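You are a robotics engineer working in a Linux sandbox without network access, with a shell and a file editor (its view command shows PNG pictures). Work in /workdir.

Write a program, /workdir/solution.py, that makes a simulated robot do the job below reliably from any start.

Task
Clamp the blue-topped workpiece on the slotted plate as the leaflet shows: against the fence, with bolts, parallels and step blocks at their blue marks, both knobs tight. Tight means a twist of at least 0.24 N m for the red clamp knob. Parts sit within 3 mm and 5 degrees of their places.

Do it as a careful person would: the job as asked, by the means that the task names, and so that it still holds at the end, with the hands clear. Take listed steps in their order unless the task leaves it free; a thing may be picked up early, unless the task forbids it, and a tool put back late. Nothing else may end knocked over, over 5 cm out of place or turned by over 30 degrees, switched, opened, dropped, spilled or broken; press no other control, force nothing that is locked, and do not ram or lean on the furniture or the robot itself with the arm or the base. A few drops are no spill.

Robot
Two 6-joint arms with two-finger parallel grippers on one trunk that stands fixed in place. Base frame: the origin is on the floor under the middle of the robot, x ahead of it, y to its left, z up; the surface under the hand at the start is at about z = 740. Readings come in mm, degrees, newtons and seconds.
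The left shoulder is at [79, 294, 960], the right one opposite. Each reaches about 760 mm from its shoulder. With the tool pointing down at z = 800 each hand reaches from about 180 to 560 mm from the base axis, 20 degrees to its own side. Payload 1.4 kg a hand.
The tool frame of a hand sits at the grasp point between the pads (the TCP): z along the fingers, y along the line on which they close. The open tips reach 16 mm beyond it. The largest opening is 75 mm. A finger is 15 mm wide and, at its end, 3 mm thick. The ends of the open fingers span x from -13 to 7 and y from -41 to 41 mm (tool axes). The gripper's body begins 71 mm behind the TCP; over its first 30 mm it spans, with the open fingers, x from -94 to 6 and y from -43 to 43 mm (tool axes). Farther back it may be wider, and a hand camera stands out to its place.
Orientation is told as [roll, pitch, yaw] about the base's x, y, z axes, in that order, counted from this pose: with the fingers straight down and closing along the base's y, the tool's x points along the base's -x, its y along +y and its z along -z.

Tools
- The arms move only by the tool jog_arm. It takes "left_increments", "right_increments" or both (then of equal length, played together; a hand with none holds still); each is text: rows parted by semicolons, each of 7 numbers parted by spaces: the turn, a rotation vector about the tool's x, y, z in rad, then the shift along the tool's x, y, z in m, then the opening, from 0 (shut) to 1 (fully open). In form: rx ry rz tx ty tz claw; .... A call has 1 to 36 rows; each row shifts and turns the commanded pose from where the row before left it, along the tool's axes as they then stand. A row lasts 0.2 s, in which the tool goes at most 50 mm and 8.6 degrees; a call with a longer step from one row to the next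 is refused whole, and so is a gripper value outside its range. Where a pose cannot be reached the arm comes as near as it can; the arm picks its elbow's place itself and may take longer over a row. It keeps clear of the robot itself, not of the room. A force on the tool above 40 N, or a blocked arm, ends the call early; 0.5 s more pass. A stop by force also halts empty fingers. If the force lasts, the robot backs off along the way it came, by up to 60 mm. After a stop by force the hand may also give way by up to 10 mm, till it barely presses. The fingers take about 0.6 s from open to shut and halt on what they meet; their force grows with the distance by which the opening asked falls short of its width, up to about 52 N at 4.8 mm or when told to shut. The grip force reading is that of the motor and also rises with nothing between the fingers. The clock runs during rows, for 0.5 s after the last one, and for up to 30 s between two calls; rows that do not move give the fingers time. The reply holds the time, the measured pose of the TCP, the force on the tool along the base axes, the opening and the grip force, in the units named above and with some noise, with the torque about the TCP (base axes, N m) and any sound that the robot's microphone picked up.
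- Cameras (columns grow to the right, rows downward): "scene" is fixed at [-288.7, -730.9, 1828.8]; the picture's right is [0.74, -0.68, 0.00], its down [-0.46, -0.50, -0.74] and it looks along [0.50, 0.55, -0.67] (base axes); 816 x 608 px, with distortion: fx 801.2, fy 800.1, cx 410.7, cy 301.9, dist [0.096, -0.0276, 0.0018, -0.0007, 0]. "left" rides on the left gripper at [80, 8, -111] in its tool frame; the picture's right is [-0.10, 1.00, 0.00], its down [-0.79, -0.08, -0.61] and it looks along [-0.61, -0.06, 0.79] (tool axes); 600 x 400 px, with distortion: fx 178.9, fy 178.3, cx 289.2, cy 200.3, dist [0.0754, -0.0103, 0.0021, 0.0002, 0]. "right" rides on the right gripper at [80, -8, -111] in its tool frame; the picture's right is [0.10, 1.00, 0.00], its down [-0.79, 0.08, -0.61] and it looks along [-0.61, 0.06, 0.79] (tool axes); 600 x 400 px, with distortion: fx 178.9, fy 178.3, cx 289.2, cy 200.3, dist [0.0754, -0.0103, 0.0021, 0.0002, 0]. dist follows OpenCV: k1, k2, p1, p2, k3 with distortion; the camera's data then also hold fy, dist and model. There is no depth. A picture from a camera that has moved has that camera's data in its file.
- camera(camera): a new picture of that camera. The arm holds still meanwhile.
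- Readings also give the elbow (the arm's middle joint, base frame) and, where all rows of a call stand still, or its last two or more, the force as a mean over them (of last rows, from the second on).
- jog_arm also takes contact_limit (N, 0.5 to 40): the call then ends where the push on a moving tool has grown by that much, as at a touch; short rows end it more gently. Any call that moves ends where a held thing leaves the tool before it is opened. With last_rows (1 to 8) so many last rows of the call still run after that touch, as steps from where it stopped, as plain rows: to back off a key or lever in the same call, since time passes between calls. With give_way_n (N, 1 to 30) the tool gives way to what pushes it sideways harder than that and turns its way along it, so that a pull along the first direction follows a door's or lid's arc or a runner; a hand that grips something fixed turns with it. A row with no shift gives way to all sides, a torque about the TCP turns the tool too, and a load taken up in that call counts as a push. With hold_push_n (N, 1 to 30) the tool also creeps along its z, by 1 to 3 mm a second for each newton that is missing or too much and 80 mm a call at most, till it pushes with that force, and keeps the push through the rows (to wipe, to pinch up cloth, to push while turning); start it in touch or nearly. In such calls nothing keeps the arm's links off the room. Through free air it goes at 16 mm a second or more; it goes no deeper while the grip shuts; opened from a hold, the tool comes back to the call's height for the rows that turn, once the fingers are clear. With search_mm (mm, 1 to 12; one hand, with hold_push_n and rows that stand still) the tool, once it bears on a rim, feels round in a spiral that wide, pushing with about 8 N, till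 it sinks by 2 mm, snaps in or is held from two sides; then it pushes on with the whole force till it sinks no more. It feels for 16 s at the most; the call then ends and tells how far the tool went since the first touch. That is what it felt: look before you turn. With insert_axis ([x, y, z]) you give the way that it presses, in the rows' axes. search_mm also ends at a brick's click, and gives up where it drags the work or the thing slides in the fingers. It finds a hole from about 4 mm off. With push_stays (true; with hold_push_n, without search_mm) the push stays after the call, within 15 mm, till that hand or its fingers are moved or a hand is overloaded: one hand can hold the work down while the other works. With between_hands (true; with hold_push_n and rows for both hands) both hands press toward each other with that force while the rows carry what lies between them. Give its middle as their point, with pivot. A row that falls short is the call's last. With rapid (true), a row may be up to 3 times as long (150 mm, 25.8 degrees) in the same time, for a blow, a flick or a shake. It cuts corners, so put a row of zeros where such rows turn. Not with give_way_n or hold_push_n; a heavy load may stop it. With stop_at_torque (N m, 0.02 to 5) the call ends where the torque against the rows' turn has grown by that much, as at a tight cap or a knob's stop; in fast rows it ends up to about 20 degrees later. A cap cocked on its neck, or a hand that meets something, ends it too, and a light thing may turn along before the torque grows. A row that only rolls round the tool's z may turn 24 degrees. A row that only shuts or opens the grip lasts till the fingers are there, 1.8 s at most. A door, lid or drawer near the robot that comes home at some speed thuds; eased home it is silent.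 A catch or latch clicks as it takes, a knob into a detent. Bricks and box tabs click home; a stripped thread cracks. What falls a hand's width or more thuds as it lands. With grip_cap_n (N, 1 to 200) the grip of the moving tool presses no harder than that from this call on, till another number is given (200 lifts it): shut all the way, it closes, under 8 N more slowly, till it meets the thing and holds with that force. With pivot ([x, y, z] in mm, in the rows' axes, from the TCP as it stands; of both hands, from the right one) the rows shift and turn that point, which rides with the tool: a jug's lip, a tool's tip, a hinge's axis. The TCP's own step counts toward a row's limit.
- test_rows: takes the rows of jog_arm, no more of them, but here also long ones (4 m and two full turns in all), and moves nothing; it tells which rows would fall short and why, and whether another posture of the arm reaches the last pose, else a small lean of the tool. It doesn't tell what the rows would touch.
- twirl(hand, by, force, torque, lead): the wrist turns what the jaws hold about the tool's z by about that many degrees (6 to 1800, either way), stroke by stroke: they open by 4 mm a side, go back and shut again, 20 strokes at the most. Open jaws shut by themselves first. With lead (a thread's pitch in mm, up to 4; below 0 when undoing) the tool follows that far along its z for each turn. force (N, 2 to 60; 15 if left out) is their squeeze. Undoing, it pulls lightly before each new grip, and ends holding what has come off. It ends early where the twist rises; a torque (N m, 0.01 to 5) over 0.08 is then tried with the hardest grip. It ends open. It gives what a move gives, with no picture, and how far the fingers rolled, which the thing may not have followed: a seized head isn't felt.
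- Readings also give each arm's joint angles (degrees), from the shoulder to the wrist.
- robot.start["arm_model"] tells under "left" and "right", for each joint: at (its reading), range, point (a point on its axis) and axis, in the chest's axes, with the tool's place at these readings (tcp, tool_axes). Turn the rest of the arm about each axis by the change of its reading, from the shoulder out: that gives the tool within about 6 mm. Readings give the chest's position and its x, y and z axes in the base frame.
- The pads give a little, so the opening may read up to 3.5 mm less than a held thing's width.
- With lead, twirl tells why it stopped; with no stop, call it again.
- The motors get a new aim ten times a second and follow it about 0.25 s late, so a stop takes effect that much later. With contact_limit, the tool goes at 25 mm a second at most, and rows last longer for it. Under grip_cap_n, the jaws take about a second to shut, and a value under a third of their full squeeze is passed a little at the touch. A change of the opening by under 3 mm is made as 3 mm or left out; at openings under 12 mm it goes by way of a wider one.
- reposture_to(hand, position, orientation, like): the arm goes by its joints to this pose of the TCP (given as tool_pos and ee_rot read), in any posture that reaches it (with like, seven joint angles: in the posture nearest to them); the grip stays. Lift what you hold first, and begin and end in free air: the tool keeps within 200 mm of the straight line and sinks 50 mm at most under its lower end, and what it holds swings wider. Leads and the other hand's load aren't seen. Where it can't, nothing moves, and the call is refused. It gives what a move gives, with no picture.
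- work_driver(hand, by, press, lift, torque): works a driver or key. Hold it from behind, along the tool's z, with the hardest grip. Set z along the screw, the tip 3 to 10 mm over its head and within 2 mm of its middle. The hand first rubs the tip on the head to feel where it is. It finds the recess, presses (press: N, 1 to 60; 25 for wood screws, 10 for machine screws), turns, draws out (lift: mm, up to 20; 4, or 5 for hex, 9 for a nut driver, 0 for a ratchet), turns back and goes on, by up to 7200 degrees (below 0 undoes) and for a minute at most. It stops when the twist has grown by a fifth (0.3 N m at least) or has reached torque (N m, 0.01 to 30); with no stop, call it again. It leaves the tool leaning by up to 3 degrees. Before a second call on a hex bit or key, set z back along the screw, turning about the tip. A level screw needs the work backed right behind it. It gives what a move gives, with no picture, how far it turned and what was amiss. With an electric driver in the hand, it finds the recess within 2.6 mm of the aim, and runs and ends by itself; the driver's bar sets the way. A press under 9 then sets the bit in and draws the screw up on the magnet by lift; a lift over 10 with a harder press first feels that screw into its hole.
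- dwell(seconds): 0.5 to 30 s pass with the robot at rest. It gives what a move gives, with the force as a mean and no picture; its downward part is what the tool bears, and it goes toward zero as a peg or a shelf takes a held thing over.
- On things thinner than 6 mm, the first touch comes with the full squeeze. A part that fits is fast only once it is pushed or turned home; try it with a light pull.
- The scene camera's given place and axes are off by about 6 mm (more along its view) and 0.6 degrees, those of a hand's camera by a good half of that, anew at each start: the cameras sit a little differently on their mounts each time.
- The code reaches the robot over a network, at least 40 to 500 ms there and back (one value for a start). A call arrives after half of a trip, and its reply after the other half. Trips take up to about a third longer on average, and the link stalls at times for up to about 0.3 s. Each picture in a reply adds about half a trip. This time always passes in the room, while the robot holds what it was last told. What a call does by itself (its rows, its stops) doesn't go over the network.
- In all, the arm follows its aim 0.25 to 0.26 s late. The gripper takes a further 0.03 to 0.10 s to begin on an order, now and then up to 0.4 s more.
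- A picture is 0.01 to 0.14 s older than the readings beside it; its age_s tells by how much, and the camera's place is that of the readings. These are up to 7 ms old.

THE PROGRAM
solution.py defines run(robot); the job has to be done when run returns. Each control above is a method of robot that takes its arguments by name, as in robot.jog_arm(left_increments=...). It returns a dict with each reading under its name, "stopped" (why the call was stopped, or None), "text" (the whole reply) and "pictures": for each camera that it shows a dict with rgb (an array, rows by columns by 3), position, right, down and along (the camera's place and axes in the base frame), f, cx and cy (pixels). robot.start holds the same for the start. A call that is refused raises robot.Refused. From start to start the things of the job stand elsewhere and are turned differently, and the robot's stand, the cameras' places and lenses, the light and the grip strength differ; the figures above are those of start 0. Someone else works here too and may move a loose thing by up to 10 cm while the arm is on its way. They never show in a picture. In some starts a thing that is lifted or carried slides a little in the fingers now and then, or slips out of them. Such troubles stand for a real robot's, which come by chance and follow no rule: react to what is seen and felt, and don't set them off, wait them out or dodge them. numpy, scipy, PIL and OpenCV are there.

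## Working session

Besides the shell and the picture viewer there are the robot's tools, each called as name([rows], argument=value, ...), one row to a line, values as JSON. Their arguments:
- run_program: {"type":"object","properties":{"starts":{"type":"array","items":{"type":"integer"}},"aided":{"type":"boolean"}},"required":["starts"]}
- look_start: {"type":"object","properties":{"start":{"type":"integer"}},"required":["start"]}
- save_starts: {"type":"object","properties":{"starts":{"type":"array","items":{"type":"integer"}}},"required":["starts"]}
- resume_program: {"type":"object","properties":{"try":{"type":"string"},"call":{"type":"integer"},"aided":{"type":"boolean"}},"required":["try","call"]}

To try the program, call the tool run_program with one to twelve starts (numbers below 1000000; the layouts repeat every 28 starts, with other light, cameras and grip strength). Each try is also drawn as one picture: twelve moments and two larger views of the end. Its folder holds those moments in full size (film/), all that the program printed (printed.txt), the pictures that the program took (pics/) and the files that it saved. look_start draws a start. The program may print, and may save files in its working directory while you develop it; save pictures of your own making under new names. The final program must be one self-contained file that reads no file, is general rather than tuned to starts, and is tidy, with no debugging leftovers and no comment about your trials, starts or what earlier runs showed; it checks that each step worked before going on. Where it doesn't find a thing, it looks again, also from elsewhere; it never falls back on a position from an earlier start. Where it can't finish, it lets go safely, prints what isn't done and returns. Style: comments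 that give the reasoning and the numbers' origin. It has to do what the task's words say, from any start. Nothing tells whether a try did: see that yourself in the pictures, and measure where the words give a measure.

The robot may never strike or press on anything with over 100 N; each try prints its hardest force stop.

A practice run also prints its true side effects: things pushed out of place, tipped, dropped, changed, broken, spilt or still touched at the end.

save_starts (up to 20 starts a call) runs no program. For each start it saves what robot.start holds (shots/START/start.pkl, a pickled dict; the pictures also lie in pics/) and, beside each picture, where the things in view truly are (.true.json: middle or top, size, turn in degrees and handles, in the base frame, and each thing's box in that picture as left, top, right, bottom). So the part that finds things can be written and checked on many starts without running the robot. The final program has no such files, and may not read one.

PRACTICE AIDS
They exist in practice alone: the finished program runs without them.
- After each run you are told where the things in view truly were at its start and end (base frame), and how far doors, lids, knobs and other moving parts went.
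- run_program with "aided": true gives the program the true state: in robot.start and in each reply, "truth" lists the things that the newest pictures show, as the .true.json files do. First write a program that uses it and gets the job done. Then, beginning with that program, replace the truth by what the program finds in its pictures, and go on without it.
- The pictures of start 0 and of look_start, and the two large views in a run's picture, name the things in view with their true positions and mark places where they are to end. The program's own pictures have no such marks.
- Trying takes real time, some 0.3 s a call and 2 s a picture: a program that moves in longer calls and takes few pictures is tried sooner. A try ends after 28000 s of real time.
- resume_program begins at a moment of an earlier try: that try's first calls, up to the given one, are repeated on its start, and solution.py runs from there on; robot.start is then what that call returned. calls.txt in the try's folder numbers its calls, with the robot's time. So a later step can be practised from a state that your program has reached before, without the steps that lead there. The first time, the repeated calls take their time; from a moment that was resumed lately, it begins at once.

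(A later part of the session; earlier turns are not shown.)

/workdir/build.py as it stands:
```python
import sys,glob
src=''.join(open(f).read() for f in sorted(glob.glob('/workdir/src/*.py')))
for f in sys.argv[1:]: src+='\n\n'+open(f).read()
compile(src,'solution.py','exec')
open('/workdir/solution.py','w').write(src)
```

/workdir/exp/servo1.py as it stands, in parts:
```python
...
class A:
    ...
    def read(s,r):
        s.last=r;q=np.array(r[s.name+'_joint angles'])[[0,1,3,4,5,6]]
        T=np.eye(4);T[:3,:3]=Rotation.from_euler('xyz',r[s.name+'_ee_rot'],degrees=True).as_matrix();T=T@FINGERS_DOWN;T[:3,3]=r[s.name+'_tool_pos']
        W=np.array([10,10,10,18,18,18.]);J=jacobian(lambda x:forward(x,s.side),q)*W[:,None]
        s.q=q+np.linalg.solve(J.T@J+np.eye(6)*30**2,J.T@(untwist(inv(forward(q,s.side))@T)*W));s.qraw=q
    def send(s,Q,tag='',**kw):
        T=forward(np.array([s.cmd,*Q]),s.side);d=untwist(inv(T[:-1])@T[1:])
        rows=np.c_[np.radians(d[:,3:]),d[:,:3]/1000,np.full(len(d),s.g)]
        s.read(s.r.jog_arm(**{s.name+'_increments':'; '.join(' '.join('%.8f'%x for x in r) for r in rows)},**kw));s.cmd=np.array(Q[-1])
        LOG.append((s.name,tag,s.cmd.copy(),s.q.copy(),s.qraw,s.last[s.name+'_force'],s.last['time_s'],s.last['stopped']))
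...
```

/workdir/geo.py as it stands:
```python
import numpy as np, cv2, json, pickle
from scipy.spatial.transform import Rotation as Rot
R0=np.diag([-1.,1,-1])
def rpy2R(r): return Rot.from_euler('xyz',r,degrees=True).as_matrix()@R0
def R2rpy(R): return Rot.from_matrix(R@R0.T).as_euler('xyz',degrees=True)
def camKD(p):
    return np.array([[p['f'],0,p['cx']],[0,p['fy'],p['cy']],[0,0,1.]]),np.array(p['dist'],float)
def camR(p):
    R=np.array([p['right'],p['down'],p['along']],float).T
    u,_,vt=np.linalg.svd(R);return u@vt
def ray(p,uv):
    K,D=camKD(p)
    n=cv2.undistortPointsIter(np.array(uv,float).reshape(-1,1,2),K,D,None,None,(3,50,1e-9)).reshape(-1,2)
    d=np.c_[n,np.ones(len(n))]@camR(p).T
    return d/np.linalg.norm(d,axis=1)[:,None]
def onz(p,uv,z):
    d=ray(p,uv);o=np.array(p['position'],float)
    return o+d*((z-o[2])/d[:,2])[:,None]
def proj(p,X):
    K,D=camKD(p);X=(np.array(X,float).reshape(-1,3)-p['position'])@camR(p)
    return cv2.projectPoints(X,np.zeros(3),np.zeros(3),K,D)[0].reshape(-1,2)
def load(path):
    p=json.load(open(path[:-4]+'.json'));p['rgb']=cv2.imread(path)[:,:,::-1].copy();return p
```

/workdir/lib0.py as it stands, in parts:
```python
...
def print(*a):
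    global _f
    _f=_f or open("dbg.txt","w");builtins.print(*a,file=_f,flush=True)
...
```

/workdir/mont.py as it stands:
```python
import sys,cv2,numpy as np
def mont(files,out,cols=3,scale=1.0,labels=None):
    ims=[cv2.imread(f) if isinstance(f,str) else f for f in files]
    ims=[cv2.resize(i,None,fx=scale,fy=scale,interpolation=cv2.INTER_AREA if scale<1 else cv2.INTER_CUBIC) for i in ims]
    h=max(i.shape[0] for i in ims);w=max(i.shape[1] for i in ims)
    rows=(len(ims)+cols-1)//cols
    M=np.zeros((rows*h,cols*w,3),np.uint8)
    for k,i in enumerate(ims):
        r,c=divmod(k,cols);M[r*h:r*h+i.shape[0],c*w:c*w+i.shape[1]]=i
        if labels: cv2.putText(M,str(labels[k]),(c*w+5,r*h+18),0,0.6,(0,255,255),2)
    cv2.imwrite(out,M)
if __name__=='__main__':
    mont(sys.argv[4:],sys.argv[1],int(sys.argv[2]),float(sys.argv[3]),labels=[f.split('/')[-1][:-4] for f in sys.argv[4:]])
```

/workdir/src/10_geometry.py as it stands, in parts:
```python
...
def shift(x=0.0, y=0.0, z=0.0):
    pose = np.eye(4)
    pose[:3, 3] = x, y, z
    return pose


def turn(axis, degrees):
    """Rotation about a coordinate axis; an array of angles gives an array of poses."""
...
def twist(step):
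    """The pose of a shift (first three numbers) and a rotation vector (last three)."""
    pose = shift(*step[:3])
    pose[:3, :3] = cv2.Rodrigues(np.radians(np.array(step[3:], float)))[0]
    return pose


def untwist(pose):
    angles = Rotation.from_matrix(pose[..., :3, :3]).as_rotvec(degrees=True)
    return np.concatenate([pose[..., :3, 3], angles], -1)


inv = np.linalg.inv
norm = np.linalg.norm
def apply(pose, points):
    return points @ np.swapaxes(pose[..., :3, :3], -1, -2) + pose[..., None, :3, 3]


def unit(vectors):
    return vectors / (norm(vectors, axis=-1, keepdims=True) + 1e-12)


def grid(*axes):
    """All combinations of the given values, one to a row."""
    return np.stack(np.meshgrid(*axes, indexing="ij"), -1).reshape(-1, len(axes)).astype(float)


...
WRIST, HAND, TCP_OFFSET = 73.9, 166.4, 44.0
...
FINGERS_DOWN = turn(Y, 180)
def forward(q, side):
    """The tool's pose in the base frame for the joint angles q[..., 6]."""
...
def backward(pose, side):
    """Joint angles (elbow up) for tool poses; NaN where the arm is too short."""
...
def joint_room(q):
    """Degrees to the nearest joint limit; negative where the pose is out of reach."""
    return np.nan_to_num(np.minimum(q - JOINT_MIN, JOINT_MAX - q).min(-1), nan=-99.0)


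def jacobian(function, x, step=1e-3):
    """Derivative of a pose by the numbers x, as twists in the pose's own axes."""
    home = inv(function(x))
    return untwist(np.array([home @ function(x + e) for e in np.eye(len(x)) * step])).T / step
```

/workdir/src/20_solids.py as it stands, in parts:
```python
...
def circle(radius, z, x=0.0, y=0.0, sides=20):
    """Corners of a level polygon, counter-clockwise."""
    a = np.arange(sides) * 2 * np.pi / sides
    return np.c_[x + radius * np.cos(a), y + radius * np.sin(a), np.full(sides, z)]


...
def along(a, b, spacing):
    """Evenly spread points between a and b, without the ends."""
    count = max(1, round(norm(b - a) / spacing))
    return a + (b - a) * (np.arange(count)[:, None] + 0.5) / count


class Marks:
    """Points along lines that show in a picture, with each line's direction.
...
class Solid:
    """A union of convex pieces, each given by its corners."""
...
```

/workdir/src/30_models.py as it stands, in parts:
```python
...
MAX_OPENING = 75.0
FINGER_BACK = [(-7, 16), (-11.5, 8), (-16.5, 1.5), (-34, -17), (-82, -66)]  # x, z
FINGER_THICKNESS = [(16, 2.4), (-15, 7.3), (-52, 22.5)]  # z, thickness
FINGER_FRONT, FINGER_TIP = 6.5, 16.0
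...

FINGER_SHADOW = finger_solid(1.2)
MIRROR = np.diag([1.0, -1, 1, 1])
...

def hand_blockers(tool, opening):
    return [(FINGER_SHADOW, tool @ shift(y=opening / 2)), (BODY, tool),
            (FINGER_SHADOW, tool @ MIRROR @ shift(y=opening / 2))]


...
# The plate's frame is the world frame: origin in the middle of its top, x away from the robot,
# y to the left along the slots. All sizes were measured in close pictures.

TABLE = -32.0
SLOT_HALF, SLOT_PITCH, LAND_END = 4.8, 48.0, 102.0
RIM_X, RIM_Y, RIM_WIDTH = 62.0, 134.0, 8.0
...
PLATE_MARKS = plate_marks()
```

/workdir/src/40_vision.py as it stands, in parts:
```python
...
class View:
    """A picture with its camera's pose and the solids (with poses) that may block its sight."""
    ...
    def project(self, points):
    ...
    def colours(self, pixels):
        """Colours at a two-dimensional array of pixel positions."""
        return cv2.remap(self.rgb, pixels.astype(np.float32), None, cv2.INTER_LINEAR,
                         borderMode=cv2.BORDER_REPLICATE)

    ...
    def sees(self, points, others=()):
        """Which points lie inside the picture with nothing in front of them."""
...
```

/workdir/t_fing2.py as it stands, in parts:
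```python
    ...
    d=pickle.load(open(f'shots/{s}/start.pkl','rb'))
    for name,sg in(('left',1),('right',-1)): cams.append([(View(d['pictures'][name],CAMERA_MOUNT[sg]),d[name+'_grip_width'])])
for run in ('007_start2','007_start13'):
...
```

View /workdir/tmp/m.png

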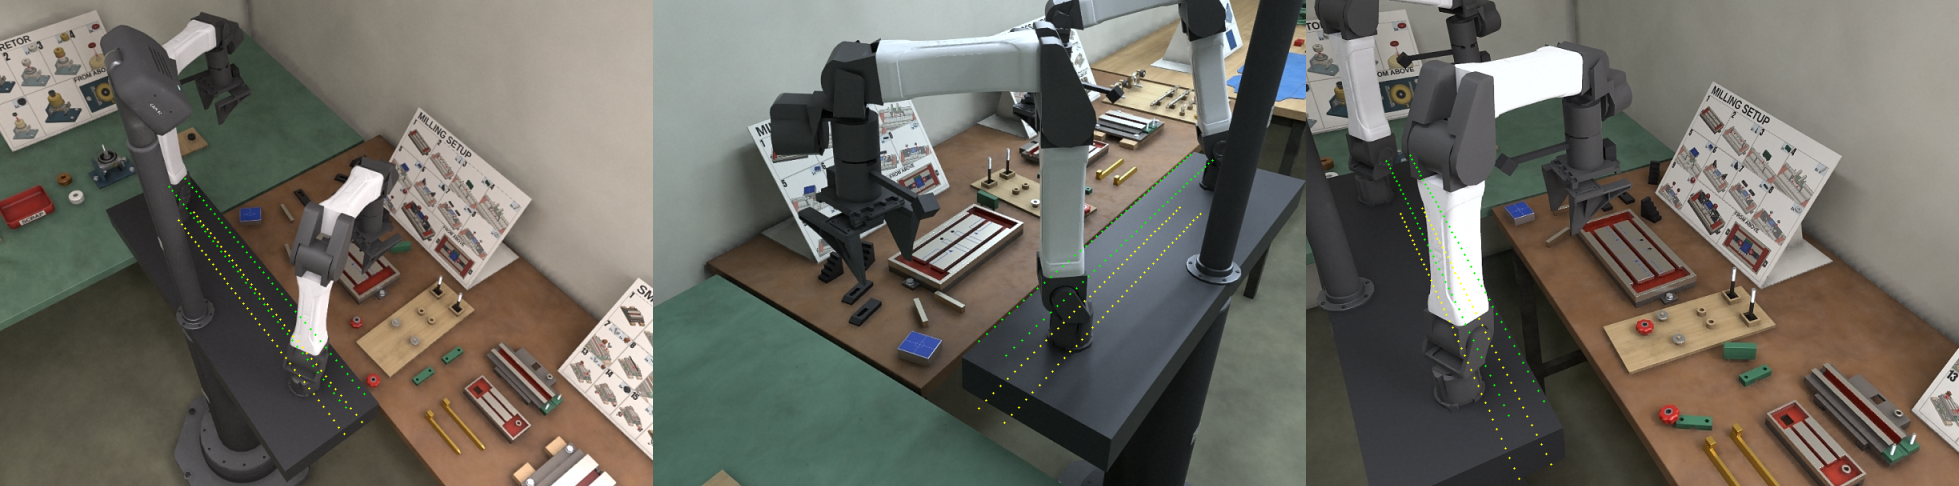

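```bash
cd /workdir && python - <<'E'
import re
s=open('src/30_models.py').read()
a=s.index('FINGER_BACK');b=s.index('FINGER_SHADOW')
s=s[:a]+'''FINGER_FRONT, FINGER_TIP, FINGER_END = 6.4, 16.0, -7.0
CAMERA_MOUNT = {1: twist([80.3, 7.9, -110.85, -28.46, -31.33, 91.74]),
                -1: twist([80.3, -7.9, -110.85, -30.54, -27.70, 81.10])}


def finger_solid(margin):
    """The finger on the +y side, with its pad in the plane y = 0."""
    sections = [box(back - margin, FINGER_FRONT + margin, -margin, thickness + margin, z, z)
                for z, back, thickness in ((FINGER_TIP + margin, FINGER_END, 2.6), (8, -11, 3.9),
                                           (-12, -29.5, 7.5), (-72, -88, 32))]
    return Solid(*[np.vstack(pair) for pair in zip(sections, sections[1:])])


def finger_marks(opening):
    """The fingers' outline as the hand's camera sees it."""
    front = FINGER_FRONT
    lines = ([(front, 3.13, 12), (front, 7.47, -12.2), (front, 16.64, -34), (front, 24.05, -52)],
             [(-10.9, 0, 8), (-17.1, 0, 1), (-34, 1.2, -17)],
             [(front, 0.2, 14.6), (front, 2.1, 14.6)])
    marks = Marks(1.2)
    for line in lines:
        for side in (1, -1):
            marks.add((np.array(line) + [0, opening / 2, 0]) * [1, side, 1])
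    return marks


'''+s[b:]
s=s.replace('''def hand_blockers''','''# Points that stand for the hand in collision checks. The camera is a 26 mm cube on a stalk.
FINGER_SKIN = np.vstack([(skin := finger_solid(0).skin(2.5))[skin[:, 2] > -8],
                         (skin := finger_solid(0).skin(4.5))[skin[:, 2] <= -8]])
BODY_SKIN = np.vstack([
    Solid(box(-94, 8, -48, 48, -100, -60)).skin(14),
    Solid(box(66, 102, -18, 26, -134, -94)).skin(12),
    along(np.array([70, 4, -108]), np.array([-10, 0, -140]), 10),
    circle(75, -190, x=-TCP_OFFSET, sides=12)])


def hand_blockers''')
open('src/30_models.py','w').write(s)
E
cat > src/50_arm.py <<'E'


# ---------------------------------------------------------------- where a hand truly is

def gravity_load(q):
    """Rough torques (N m) that the arm's weight puts on shoulder, elbow and wrist."""
    upper, lower, hand = np.moveaxis(np.radians(np.cumsum(q[..., 1:4], -1)), -1, 0)
    wrist = 1.8 * np.sin(hand)
    elbow = wrist + 5.4 * np.sin(lower - 0.24)
    return np.stack([elbow + 9.3 * np.sin(upper), elbow, wrist], -1)


class Calibration:
    """Kalman filter for the difference between an arm's readings and its true pose.

    Every picture that shows the plate or the fingers refines it. What the model leaves
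    unexplained goes into a local term, which fades as the joints move on.
    """

    BASE, OFFSET, CAMERA = slice(0, 6), slice(6, 12), slice(12, 18)
    SAG, LASH, LOCAL = slice(18, 21), slice(21, 27), slice(27, 33)
    LOCAL_SPREAD = np.array([0.07, 0.07, 0.07, 0.12, 0.12, 0.12])
    FLOOR = np.diag([0.1, 0.1, 0.1, 0.03, 0.03, 0.03]) ** 2  # no picture is trusted beyond this
    ROUGH_PLATE = shift(430, 0, 740 - TABLE)

    def __init__(self, side):
        self.side = side
        self.state = np.zeros(33)
        self.state[self.SAG] = 0.05, 0.02, 0.25
        self.state[self.LASH] = -0.12, 0, 0, 0, -0.05, 0
        self.covariance = np.diag(np.r_[
            200, 200, 10, 0.3, 0.3, 3,
            0.3, 1.5, 1.5, 3, 3, 3,
            2, 2, 4.5, 0.3, 0.3, 0.3,
            0.03, 0.05, 0.15,
            0.08, 0.02, 0.02, 0.03, 0.05, 0.05,
            self.LOCAL_SPREAD] ** 2)

    def base(self, state=None):
        return twist((self.state if state is None else state)[self.BASE]) @ inv(self.ROUGH_PLATE)

    def mount(self, state=None):
        state = self.state if state is None else state
        return CAMERA_MOUNT[self.side] @ twist(state[self.CAMERA])

    def error(self, q, play, state):
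        sag = np.zeros(np.shape(q))
        sag[..., 1:4] = state[self.SAG] * gravity_load(q)
        return state[self.OFFSET] + state[self.LOCAL] + state[self.LASH] * play + sag

    def tool(self, q, play=0, state=None):
        state = self.state if state is None else state
        return self.base(state) @ forward(q + self.error(q, play, state), self.side)

    def joints(self, tool, play=0):
        """The readings at which the tool truly is at the given pose or poses."""
        true = backward(inv(self.base()) @ tool, self.side)
        return true - self.error(true - self.error(true, play, self.state), play, self.state)

    def fade(self, travel):
        keep = np.ones(len(self.state))
        keep[self.LOCAL] = np.exp(-travel / 80)
        self.state *= keep
        self.covariance *= np.outer(keep, keep)
        fresh = (1 - keep[self.LOCAL] ** 2) * self.LOCAL_SPREAD ** 2
        self.covariance[self.LOCAL, self.LOCAL] += np.diag(fresh)

    def doubt(self, predict):
        """One-sigma twists of a predicted pose, as the columns of a matrix."""
        slope = jacobian(predict, self.state)
        return np.linalg.cholesky(slope @ self.covariance @ slope.T + self.FLOOR)

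    def absorb(self, predict, pose, information):
        """Take in a measured pose; `predict` gives that pose for any state."""
        noise = inv(information + 1e-4 * np.eye(6)) + self.FLOOR
        state = self.state
        for _ in range(3):
            slope = jacobian(predict, state)
            gain = self.covariance @ slope.T @ inv(slope @ self.covariance @ slope.T + noise)
            miss = untwist(inv(predict(state)) @ pose) + slope @ (state - self.state)
            state = self.state + gain @ miss
        self.state = state
        self.covariance = self.covariance - gain @ slope @ self.covariance
        self.covariance = (self.covariance + self.covariance.T) / 2


# ---------------------------------------------------------------- driving an arm

class Arm:
    """Drives one arm in joint space, making up for the friction in its joints.

    A joint stays put until its command leads by about FRICTION, and then moves in jerks of a
    few tenths of a degree. So moves add that lead, and `settle` trims what is left.
    """

    FRICTION = np.array([0.27, 0.76, 0.45, 0.45, 0.38, 0.37])
    JERK = 0.1
    SUBSETS = grid(*[[0, 1]] * 6)[1:].astype(bool)

    def __init__(self, robot, name):
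        self.robot, self.name = robot, name
        self.side = 1 if name == "left" else -1
        self.model = Calibration(self.side)
        self.q, self.play = None, np.zeros(6)
        self.read(robot.start)
        self.command = self.q.copy()
        self.bias = np.array([0.09, -0.08, -0.2, 0.05, 0.02, 0.06])  # the friction band's middle
        self.claw = min(self.opening / MAX_OPENING, 1.0)
        self.load, self.hold = None, None  # the thing in the fingers and its pose there

    def read(self, reply):
        self.reply = reply
        self.opening = reply[self.name + "_grip_width"]
        # The joint angles are rounded to 0.1 degrees; the tool's pose tells them more finely.
        q = np.delete(reply[self.name + "_joint angles"], 2)
        pose = shift(*reply[self.name + "_tool_pos"])
        pose[:3, :3] = Rotation.from_euler("xyz", reply[self.name + "_ee_rot"], True).as_matrix()
        self.note(self.refine(q, pose @ FINGERS_DOWN, 30))

    def refine(self, q, pose, stiffness):
        weight = np.array([10, 10, 10, 18, 18, 18])
        slope = jacobian(lambda x: forward(x, self.side), q) * weight[:, None]
        miss = untwist(inv(forward(q, self.side)) @ pose) * weight
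        return q + np.linalg.solve(slope.T @ slope + stiffness ** 2 * np.eye(6), slope.T @ miss)

    def note(self, q):
        if self.q is not None:
            self.model.fade(abs(q - self.q).sum())
            self.play = (self.play + (q - self.q) / 0.15).clip(-1, 1)
        self.q = q

    @property
    def tool(self):
        return self.model.tool(self.q, self.play)

    def joints(self, tool):
        return self.model.joints(tool, self.play)

    def send(self, commands, **limits):
        """Play rows of joint commands; False if the robot cut them short."""
        for first in range(0, len(commands), 36):
            chunk = commands[first:first + 36]
            poses = forward(np.array([self.command, *chunk]), self.side)
            steps = untwist(inv(poses[:-1]) @ poses[1:])
            rows = [[*np.radians(step[3:]), *step[:3] / 1000, self.claw] for step in steps]
            text = "; ".join(" ".join(f"{number:.8f}" for number in row) for row in rows)
            self.read(self.robot.jog_arm(**{self.name + "_increments": text}, **limits))
            self.command = np.array(chunk[-1])
            if self.reply["stopped"]:
                self.command = self.q + self.bias
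                return False
        return True

    def synchronise(self):
        """Make the robot's commanded pose a known one again; the hand must be in free air."""
        pose = forward(self.q, self.side)
        angles = Rotation.from_matrix((pose @ FINGERS_DOWN)[:3, :3]).as_euler("xyz", True)
        self.command = self.q.copy()
        self.read(self.robot.reposture_to(hand=self.name, position=pose[:3, 3].tolist(),
                                          orientation=angles.tolist()))

    def rows(self, waypoints, step):
        """Joint commands through the waypoints, at most `step` mm or step / 5 degrees a row."""
        path = [self.q]
        for goal in waypoints:
            start = path[-1]
            poses = forward(np.linspace(start, goal, 9), self.side)
            moves = untwist(inv(poses[:-1]) @ poses[1:])
            size = max(norm(moves[:, :3], axis=1).max(), 5 * norm(moves[:, 3:], axis=1).max())
            path += list(np.linspace(start, goal, int(8 * size / step) + 2)[1:])
        lead = ((self.command - self.bias - self.q) / self.FRICTION).clip(-1, 1)
        commands = []
        for before, after in zip(path, path[1:]):
            lead = (lead + (after - before) / 0.12).clip(-1, 1)
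            commands.append(after + self.bias + lead * self.FRICTION)
        return commands

    def follow(self, waypoints, step=30, free=True, **limits):
        """Go through joint waypoints. Moves in free air also teach the offset that a load adds."""
        start, commands = self.q, self.rows(waypoints, step)
        done = self.send(commands + commands[-1:], **limits)
        if done and free:
            last_leg = waypoints[-1] - (waypoints[-2] if len(waypoints) > 1 else start)
            self.bias += 0.5 * (waypoints[-1] - self.q) * (abs(last_leg) > 1)
        return done

    def line(self, goal, step=12, **options):
        """Go straight to a tool pose."""
        start = self.tool
        move = untwist(inv(start) @ goal)
        shares = np.linspace(0, 1, int(norm(move * [1, 1, 1, 3, 3, 3]) / 12) + 2)[1:]
        path = self.joints(np.array([start @ twist(move * share) for share in shares]))
        path = path[joint_room(path) > 0]
        return len(path) == len(shares) and self.follow(path, step, **options)

    def miss(self, goal, point):
        """Shift of a point of the tool, and turn, that would bring the tool to `goal`."""
        now = self.tool
        turned = untwist(goal @ inv(now))[3:]
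        return np.r_[apply(goal, point[None])[0] - apply(now, point[None])[0], turned]

    def settle(self, goal, slack, point=np.zeros(3), tries=6):
        """Trim the joints until a point of the tool is within `slack` (a twist) of the goal.

        Each joint that is moved adds a jerk's worth of scatter, so the fewest and gentlest
        joints that can take up the error are used.
        """
        for _ in range(tries):
            miss = self.miss(goal, point) / slack
            if abs(miss).max() < 1:
                return True
            axes = np.kron(np.eye(2), self.tool[:3, :3])
            slope = axes @ jacobian(lambda q: self.model.tool(q, self.play) @ shift(*point), self.q)
            slope /= np.array(slack)[:, None]
            options = []
            for used in self.SUBSETS:
                change = np.zeros(6)
                change[used] = np.linalg.lstsq(slope[:, used], miss, rcond=0.01)[0]
                scatter = (slope[:, used] ** 2).sum() * self.JERK ** 2
                options.append((((miss - slope @ change) ** 2).sum() + scatter, change))
            change = min(options, key=lambda option: option[0])[1].clip(-3, 3)
            sense = np.sign(change)
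            aim = self.q + self.bias + change + 0.8 * sense * self.FRICTION
            # A joint that has not yet given way needs more lead than it has.
            aim = sense * np.maximum(sense * aim, sense * (self.command + 0.8 * change))
            aim = np.where(sense == 0, self.q + self.bias, aim)
            if not self.send([aim, aim]):
                return False
        return abs(self.miss(goal, point) / slack).max() < 1

    def grip(self, opening, **limits):
        """Set the fingers' opening and give them time to get there."""
        self.claw = float(np.clip(opening / MAX_OPENING, 0, 1))
        return self.send([self.command] * 2, **limits)

    def picture(self):
        picture = self.robot.camera(camera=self.name)["pictures"][self.name]
        self.note(self.refine(self.q, camera_pose(picture) @ inv(CAMERA_MOUNT[self.side]), 2))
        return picture


def camera_pose(picture):
    pose = shift(*picture["position"])
    axes = np.c_[picture["right"], picture["down"], picture["along"]]
    pose[:3, :3] = Rotation.from_matrix(axes).as_matrix()
    return pose
E
cat > src/60_bench.py <<'E'


# ---------------------------------------------------------------- room for the hand

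class Relief:
    """Height map of the bench in 1 mm cells, to tell how much room a hand has.

    A hand that is above the map can also be lifted straight out.
    """

    CORNER, SIZE = np.array([-450, -600]), (850, 1250)
    MARGINS = np.array([0, 1, 2, 3, 5, 8, 12, 20])

    def __init__(self, base, things):
        x, y = np.indices(self.SIZE) + self.CORNER[:, None, None]
        height = np.full(self.SIZE, TABLE, np.float32)
        # The leaflet leans back by 30 degrees behind the plate.
        behind = (y > LEAFLET_Y[0]) & (y < LEAFLET_Y[1])
        height = np.where(behind, np.maximum(height, TABLE + (x - LEAFLET_X) * 1.73), height)
        # The beam that carries the arms: x < 150, |y| < 410, z < 900 in the base frame.
        origin = base[:3, 3]
        height[(x < origin[0] + 150) & (abs(y - origin[1]) < 410)] = origin[2] + 900
        height = height.astype(np.float32)
        for solid, pose in things:
            self.stamp(height, solid, pose)
        discs = [cv2.getStructuringElement(cv2.MORPH_ELLIPSE, (2 * m + 1,) * 2) if m < 6
                 else np.ones((int(1.7 * m) | 1,) * 2, np.uint8) for m in self.MARGINS]
        self.maps = np.stack([cv2.dilate(height, disc) for disc in discs], -1)

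    def stamp(self, height, solid, pose):
        for piece, planes in zip(solid.pieces, solid.planes):
            corners = apply(pose, piece)[:, :2] - self.CORNER
            low = np.floor(corners.min(0)).astype(int).clip(0, self.SIZE)
            high = np.ceil(corners.max(0) + 1).astype(int).clip(0, self.SIZE)
            cells = grid(np.arange(low[0], high[0]), np.arange(low[1], high[1]))
            planes = planes @ inv(pose)
            level = (cells + self.CORNER) @ planes[:, :2].T + planes[:, 3]
            rise = np.where(abs(planes[:, 2]) < 1e-4, 1e-4, planes[:, 2])
            top = np.where(rise > 0, -level / rise, 1e6).min(1)
            bottom = np.where(rise < 0, -level / rise, -1e6).max(1)
            i, j = cells[top > bottom].astype(int).T
            height[i, j] = np.maximum(height[i, j], top[top > bottom])

    def room(self, points, headroom):
        """Sideways room (mm) of each set of points; -1 if one lacks `headroom` below it."""
        cells = np.rint(points[..., :2] - self.CORNER).astype(int).clip(0, np.subtract(self.SIZE, 1))
        above = points[..., 2:] > self.maps[cells[..., 0], cells[..., 1]] + headroom
        return np.r_[-1, self.MARGINS][above.all(-2).sum(-1)]

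    def hand_room(self, tools, opening, headroom=1.0):
        """Sideways room of the whole hand at each pose. The body is modelled more coarsely
        than the fingers, so it is given 6 mm more all round."""
        finger = FINGER_SKIN + [0, opening / 2, 0]
        fingers = np.vstack([finger, finger * [1, -1, 1]])
        room = self.room(apply(tools, BODY_SKIN), headroom + 6)
        room = np.where(room == self.MARGINS[-1], room, room - 6)
        open_ = room >= 0
        room[open_] = np.minimum(room[open_], self.room(apply(tools[open_], fingers), headroom))
        return room
E
cat > src/35_parts.py <<'E'
LEAFLET_X, LEAFLET_Y = 190.0, (-185.0, 260.0)
PLATE = Solid(box(-70, 70, -142, 142, TABLE, 0))
E
cat > src/70_eyes.py <<'E'


# ---------------------------------------------------------------- looking and getting about

PARKED = np.array([-35.0, 0.0, 100.0, 75.0, 90.0, -30.0])  # out to the arm's own side


def hand_poses(headings, tilts):
    """Tool orientations with level closing axis: turned about z, then the fingers tipped forward."""
    pairs = grid(headings, tilts)
    return turn(Z, pairs[:, 0]) @ FINGERS_DOWN @ turn(Y, -pairs[:, 1]), pairs


def comfort(q):
    """A cost that grows near the joints' limits; infinite where the arm has no room to trim."""
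    room = np.minimum(joint_room(q), np.nan_to_num(q[..., 2], nan=0) - 21)
    return np.where(room > 3, 8 / np.maximum(room, 3), np.inf)


def plate_guesses(view):
    """Likely poses of the plate, from its pattern of red slots and pockets in a bright frame."""
    cell = 2.5
    x, y = np.meshgrid(np.arange(-260, 300, cell), np.arange(-400, 400, cell), indexing="ij")
    points = np.stack([x, y, 0 * x], -1)
    rgb = view.colours(view.project(points))
    seen = view.sees(points.reshape(-1, 3)).reshape(x.shape)
    red = (rgb[..., 0] - rgb[..., 1]) / (rgb[..., 0] + rgb[..., 1] + 20)
    red = np.where(seen, red - np.median(red[seen]), 0).clip(-0.15, 0.15).astype(np.float32)
    u, v = np.meshgrid(np.arange(-130, 131, cell), np.arange(-170, 171, cell), indexing="ij")
    guesses = []
    for heading in range(-24, 25, 4):
        a, b, _ = np.moveaxis(abs(apply(turn(Z, -heading), np.stack([u, v, 0 * u], -1))), -1, 0)
        pattern = -((a < RIM_X + RIM_WIDTH) & (b < RIM_Y + RIM_WIDTH)).astype(np.float32)
        sunk = (b > LAND_END) | (a < SLOT_HALF) | (abs(a - SLOT_PITCH) < SLOT_HALF)
        pattern[(a < RIM_X) & (b < RIM_Y) & sunk] = 1.5
        match = cv2.matchTemplate(red, pattern, cv2.TM_CCORR)
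        i, j = np.unravel_index(match.argmax(), match.shape)
        guesses.append((-match[i, j], x[i, j] + 130, y[i, j] + 170, heading))
    return [shift(a, b) @ turn(Z, heading) for _, a, b, heading in sorted(guesses)[:4]]


class Eyes:
    """The two arms, what is known to lie on the bench, and the means to look at it."""

    def __init__(self, robot):
        self.robot = robot
        self.arms = [Arm(robot, "left"), Arm(robot, "right")]
        self.things = []

    def solids(self, but=()):
        return [(t.kind.solid, t.pose) for t in self.things if t.pose is not None and t not in but]

    def relief(self, arm, but=()):
        return Relief(arm.model.base(), [(PLATE, np.eye(4))] + self.solids(but))

    def snap(self, arm, search=False):
        """Take a picture and, where it shows enough of the plate, calibrate the arm by it."""
        picture, model = arm.picture(), arm.model

        def plate_in_camera(state):
            return inv(model.tool(arm.q, arm.play, state) @ model.mount(state))

        def view():
            blockers = hand_blockers(arm.tool, arm.opening)
            return View(picture, inv(plate_in_camera(model.state)), blockers)

        others = self.solids() + ([(arm.load.kind.solid, arm.tool @ arm.hold)] if arm.load else [])
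        first = view()
        if search:
            loose = np.diag([6, 6, 10, 3, 3, 2.0])
            fits = [Fit([first], PLATE_MARKS, guess, loose) for guess in plate_guesses(first)]
            fit = max(fits, key=lambda f: f.support * f.count)
            fit = Fit([first], PLATE_MARKS, fit.pose, loose)
        else:
            fit = Fit([first], PLATE_MARKS, np.eye(4), 1.5 * model.doubt(plate_in_camera), others)
        locked = fit.count > 150 and fit.support > 0.5
        if locked:
            model.absorb(plate_in_camera, inv(first.pose) @ fit.pose, fit.information)
        result = view()
        result.locked, result.plate = locked, fit
        return result

    def see_fingers(self, arm):
        """Find how the camera sits on its mount, from the fingers' outline."""
        model = arm.model

        def hand_in_camera(state):
            return inv(model.mount(state))

        view = View(arm.picture(), model.mount())
        basis = 1.5 * model.doubt(hand_in_camera)
        fit = Fit([view], finger_marks(arm.opening), np.eye(4), basis)
        if fit.support > 0.5:
            model.absorb(hand_in_camera, inv(view.pose) @ fit.pose, fit.information)
        return fit.support > 0.5

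    def travel(self, arm, goal):
        """Go to the joint angles `goal`, rising on the way as far as the bench demands."""
        other = self.arms[arm is self.arms[0]]
        if abs(other.q - PARKED).max() > 10 and goal is not PARKED:
            self.travel(other, PARKED)
        relief = self.relief(arm)
        for rise in (0, 3, 6, 10, 15, 22, 30):
            # Leaning the upper arm back lifts the hand wherever it is; the wrist keeps its pitch.
            ends = np.array([arm.q, goal])
            tops = ends + np.outer(rise * np.ones(2), [0, -1, 0, 1, 0, 0])
            tops[:, 3] = np.minimum(tops[:, 3], np.maximum(ends[:, 3], 82))
            count = int(abs(tops[1] - tops[0]).max() / 2) + 3
            tools = arm.model.tool(np.linspace(*tops, count))
            room = relief.hand_room(tools, arm.opening, 10)
            if arm.load:
                skin = apply(arm.hold, arm.load.kind.skin)
                room = np.minimum(room, relief.room(apply(tools, skin), 10))
            if room.min() >= 8:
                break
        return arm.follow([*tops, goal] if rise else [goal], 34)

    def viewpoint(self, arm, point, distance, heading=None, tilt=0, avoid=()):
        """Joint angles from which the camera sees `point` clear of the fingers, or None.

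        The view is as steep as the reach allows, and differs from the directions in `avoid`.
        """
        poses, pairs = hand_poses(np.arange(-180, 180, 15), np.arange(-30, 61, 10))
        rays = unit(np.array([(-x, y, 1) for x in (0.0, 0.25, 0.5) for y in (-0.45, 0, 0.45)]))
        mount = arm.model.mount()[:3, 3]
        tools = np.repeat(poses, len(rays), 0)
        pairs, rays = np.repeat(pairs, len(rays), 0), np.tile(rays, (len(poses), 1))
        sight = np.einsum("nij,nj->ni", tools[:, :3, :3], rays)
        tools[:, :3, 3] = point - distance * sight - tools[:, :3, :3] @ mount
        q = arm.joints(tools)
        cost = comfort(q) + abs(np.nan_to_num(q) - arm.q).max(1) / 120 + abs(rays[:, 1])
        cost += abs(np.degrees(np.arccos(-sight[:, 2].clip(-1, 1))) - tilt) / 15
        if heading is not None:
            cost += abs((pairs[:, 0] - heading + 180) % 360 - 180) / 20
        for direction in avoid:
            cost += 4 * np.exp(-(norm(sight - direction, axis=1) / 0.35) ** 2)
        best = np.argsort(cost)[:min(300, np.isfinite(cost).sum())]
        best = best[self.relief(arm).hand_room(tools[best], arm.opening, 22) >= 12]
        return q[best[0]] if len(best) else None

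    def look(self, arm, point, distance=190, **wishes):
        for extra in (0, 30, 70, 130):
            q = self.viewpoint(arm, np.array(point, float), distance + extra, **wishes)
            if q is not None:
                self.travel(arm, q)
                return self.snap(arm)
        return None

    def calibrate(self, arm):
        """Find the plate, then learn the arm's errors from views of it all round."""
        other = self.arms[arm is self.arms[0]]
        other.follow([PARKED], 34)
        for x, y in ((330, 130), (300, 40), (380, 200), (260, 130)):
            pose = shift(x, arm.side * y, 965) @ FINGERS_DOWN
            arm.follow([backward(pose, arm.side)], 34)
            arm.synchronise()
            for opening in (25, MAX_OPENING):
                arm.grip(opening)
                self.see_fingers(arm)
            if self.snap(arm, search=True).locked:
                break
        else:
            raise Unfinished("the slotted plate was not found")
        views = []
        for heading, tilt, distance in ((0, 20, 270), (-25, 35, 250), (-60, 20, 230),
                                        (35, 15, 220), (-20, 50, 200)):
            view = self.look(arm, (0, 0, 0), distance, heading=heading * arm.side, tilt=tilt)
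            if view and not view.locked:
                view = self.snap(arm, search=True)
            views.append(view)
        return views


class Unfinished(Exception):
    """The job cannot be carried on; the message tells why."""
E
cat > exp/log.py <<'E'
import pickle, builtins, time as _time
_f=open('dbg.txt','w')
np.set_printoptions(precision=2,suppress=True,linewidth=220)
def dbg(*a): builtins.print(*a,file=_f,flush=True)
SNAPS=[];_n=[0]
_pic=Arm.picture
def _picture(self):
    _n[0]+=1;return _pic(self)
Arm.picture=_picture
_snap=Eyes.snap
def _snapw(self,arm,**kw):
    v=_snap(self,arm,**kw);v.n=_n[0]
    SNAPS.append(dict(n=_n[0],name=arm.name,pose=v.pose,tool=arm.tool,opening=arm.opening,base=arm.model.base(),q=arm.q,play=arm.play,locked=v.locked,hold=arm.hold,load=arm.load and arm.load.kind.name,things=[(t.kind.name,t.pose) for t in self.things]))
    dbg('  snap',_n[0],arm.name[0],'t=%.0f'%arm.reply['time_s'],'plate n=%d s=%.2f'%(v.plate.count,v.plate.support),untwist(inv(v.pose)@v.plate.pose@v.pose)[:3].round(1),untwist(v.plate.pose).round(1))
    return v
Eyes.snap=_snapw
def dump(**kw): pickle.dump(dict(snaps=SNAPS,**kw),open('log.pkl','wb'))
E
cat > exp/e1.py <<'E'
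def run(robot):
    E=Eyes(robot);rng=np.random.default_rng(1)
    try:
      for arm in E.arms:
        E.calibrate(arm);dbg(arm.model.state,arm.bias)
        for x,y in ((-130,120),(-110,280),(40,230),(150,280),(160,120),(-150,0)):
            E.look(arm,(x,y*arm.side,TABLE),260)
        for k in range(8):
            goal=shift(rng.uniform(-20,20),rng.uniform(-40,60)*arm.side,70)@turn(Z,rng.uniform(-60,0)*arm.side)@FINGERS_DOWN@turn(Y,-rng.uniform(0,35))
            q=arm.joints(goal)
            if not np.isfinite(comfort(q)): continue
            E.travel(arm,q);E.snap(arm);dbg('start',arm.miss(goal,np.zeros(3)),arm.bias)
            for i in range(8):
                ok=arm.settle(goal,[.35,.35,1.5,1.5,1.5,1],tries=1);dbg('   ',arm.miss(goal,np.zeros(3)))
                if ok: break
            E.snap(arm);dbg('end',arm.miss(goal,np.zeros(3)))
        dbg(arm.model.state)
    finally: dump(truth=robot.start.get('truth'))
E
python build.py exp/log.py exp/e1.py && python - <<'E'
from dev import *
print(len(FINGER_SKIN),len(BODY_SKIN))
t=time.time();r=Relief(inv(Calibration.ROUGH_PLATE),[(PLATE,np.eye(4))]);print(time.time()-t)
print(hand_poses([0],[30])[0])
E
```

```text
962 257
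0.09948873519897461
[[[-0.87  0.    0.5   0.  ]
  [ 0.    1.    0.    0.  ]
  [-0.5   0.   -0.87  0.  ]
  [ 0.    0.    0.    1.  ]]]
```

run_program(starts=[1,12], aided=true)

```text
start 1: the program ran to its end; ended at 188 s after 157 calls; force stops 0; side effects: none; picture: runs/011_start1/film.png
truly, at the start (base frame, mm): stop fence middle [597.0, -270.0, 759.0], turned 64.0 degrees; blue-topped workpiece middle [292.0, 365.0, 750.0], turned -88.0 degrees; slot bolt middle [586.0, -125.0, 787.0], turned -91.0 degrees; short parallel middle [381.0, 279.0, 748.0], turned -87.0 degrees; tall step block middle [669.0, 318.0, 762.0], turned -158.0 degrees; strap clamp middle [586.0, 256.0, 745.0], turned -54.0 degrees; thick washer middle [436.0, -122.0, 759.0], turned -91.0 degrees; slot bolt middle [585.0, -193.0, 787.0], turned -91.0 degrees; short parallel middle [401.0, 373.0, 748.0], turned -160.0 degrees; tall step block middle [672.0, 385.0, 762.0], turned 18.0 degrees; strap clamp middle [606.0, 343.0, 745.0], turned -91.0 degrees; thick washer middle [435.0, -190.0, 759.0], turned -91.0 degrees; red clamp knob middle [291.0, -142.0, 750.0], turned -163.0 degrees; red clamp knob middle [296.0, -272.0, 750.0], turned 35.0 degrees; short gib strip middle [323.0, -436.0, 751.0], turned 0.0 degrees; long gib strip middle [373.0, -448.0, 751.0], turned 0.0 degrees
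truly, at the end (base frame, mm): stop fence middle [597.0, -270.0, 759.0], turned 64.0 degrees; blue-topped workpiece middle [292.0, 365.0, 750.0], turned -88.0 degrees; slot bolt middle [586.0, -125.0, 787.0], turned -91.0 degrees; short parallel middle [381.0, 279.0, 748.0], turned -87.0 degrees; tall step block middle [669.0, 318.0, 762.0], turned -158.0 degrees; strap clamp middle [586.0, 256.0, 745.0], turned -54.0 degrees; thick washer middle [436.0, -122.0, 759.0], turned -91.0 degrees; slot bolt middle [585.0, -193.0, 787.0], turned -91.0 degrees; short parallel middle [401.0, 373.0, 748.0], turned -160.0 degrees; tall step block middle [672.0, 385.0, 762.0], turned 18.0 degrees; strap clamp middle [606.0, 343.0, 745.0], turned -91.0 degrees; thick washer middle [435.0, -190.0, 759.0], turned -91.0 degrees; red clamp knob middle [291.0, -142.0, 750.0], turned -163.0 degrees; red clamp knob middle [296.0, -272.0, 750.0], turned 35.0 degrees; clamping kit board middle [476.0, -157.0, 752.0], turned -91.0 degrees; milling setup leaflet middle [745.0, 18.0, 873.0], turned -90.0 degrees

start 12: the program ran to its end; ended at 216 s after 151 calls; force stops 0; side effects: none; picture: runs/011_start12/film.png
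truly, at the start (base frame, mm): stop fence middle [568.0, -364.0, 755.0], turned -96.0 degrees; blue-topped workpiece middle [362.0, 228.0, 750.0], turned -158.0 degrees; slot bolt middle [610.0, -288.0, 787.0], turned -90.0 degrees; short parallel middle [398.0, 134.0, 748.0], turned 131.0 degrees; tall step block middle [623.0, -27.0, 762.0], turned 97.0 degrees; strap clamp middle [501.0, 152.0, 745.0], turned 168.0 degrees; thick washer middle [460.0, -288.0, 759.0], turned -90.0 degrees; slot bolt middle [610.0, -356.0, 787.0], turned -90.0 degrees; short parallel middle [621.0, 98.0, 748.0], turned -75.0 degrees; tall step block middle [674.0, 197.0, 762.0], turned 140.0 degrees; strap clamp middle [602.0, 207.0, 745.0], turned -94.0 degrees; red clamp knob middle [402.0, -221.0, 750.0], turned -112.0 degrees; red clamp knob middle [361.0, -462.0, 750.0], turned 50.0 degrees; float bowl middle [260.0, 615.0, 766.0], turned 0.0 degrees; red sealing washer middle [330.0, 615.0, 758.0], turned 0.0 degrees; clamping kit board middle [500.0, -322.0, 752.0], turned -90.0 degrees
truly, at the end (base frame, mm): stop fence middle [568.0, -364.0, 755.0], turned -96.0 degrees; blue-topped workpiece middle [362.0, 228.0, 750.0], turned -158.0 degrees; slot bolt middle [610.0, -288.0, 787.0], turned -90.0 degrees; short parallel middle [398.0, 134.0, 748.0], turned 131.0 degrees; tall step block middle [623.0, -27.0, 762.0], turned 97.0 degrees; strap clamp middle [501.0, 152.0, 745.0], turned 168.0 degrees; thick washer middle [460.0, -288.0, 759.0], turned -90.0 degrees; slot bolt middle [610.0, -356.0, 787.0], turned -90.0 degrees; short parallel middle [621.0, 98.0, 748.0], turned -75.0 degrees; tall step block middle [674.0, 197.0, 762.0], turned 140.0 degrees;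 strap clamp middle [602.0, 207.0, 745.0], turned -94.0 degrees; thick washer middle [460.0, -356.0, 759.0], turned -90.0 degrees; red clamp knob middle [402.0, -221.0, 750.0], turned -112.0 degrees; red clamp knob middle [361.0, -462.0, 750.0], turned 50.0 degrees; float bowl middle [260.0, 615.0, 766.0], turned 0.0 degrees; milling setup leaflet middle [792.0, -74.0, 873.0], turned -91.0 degrees
```

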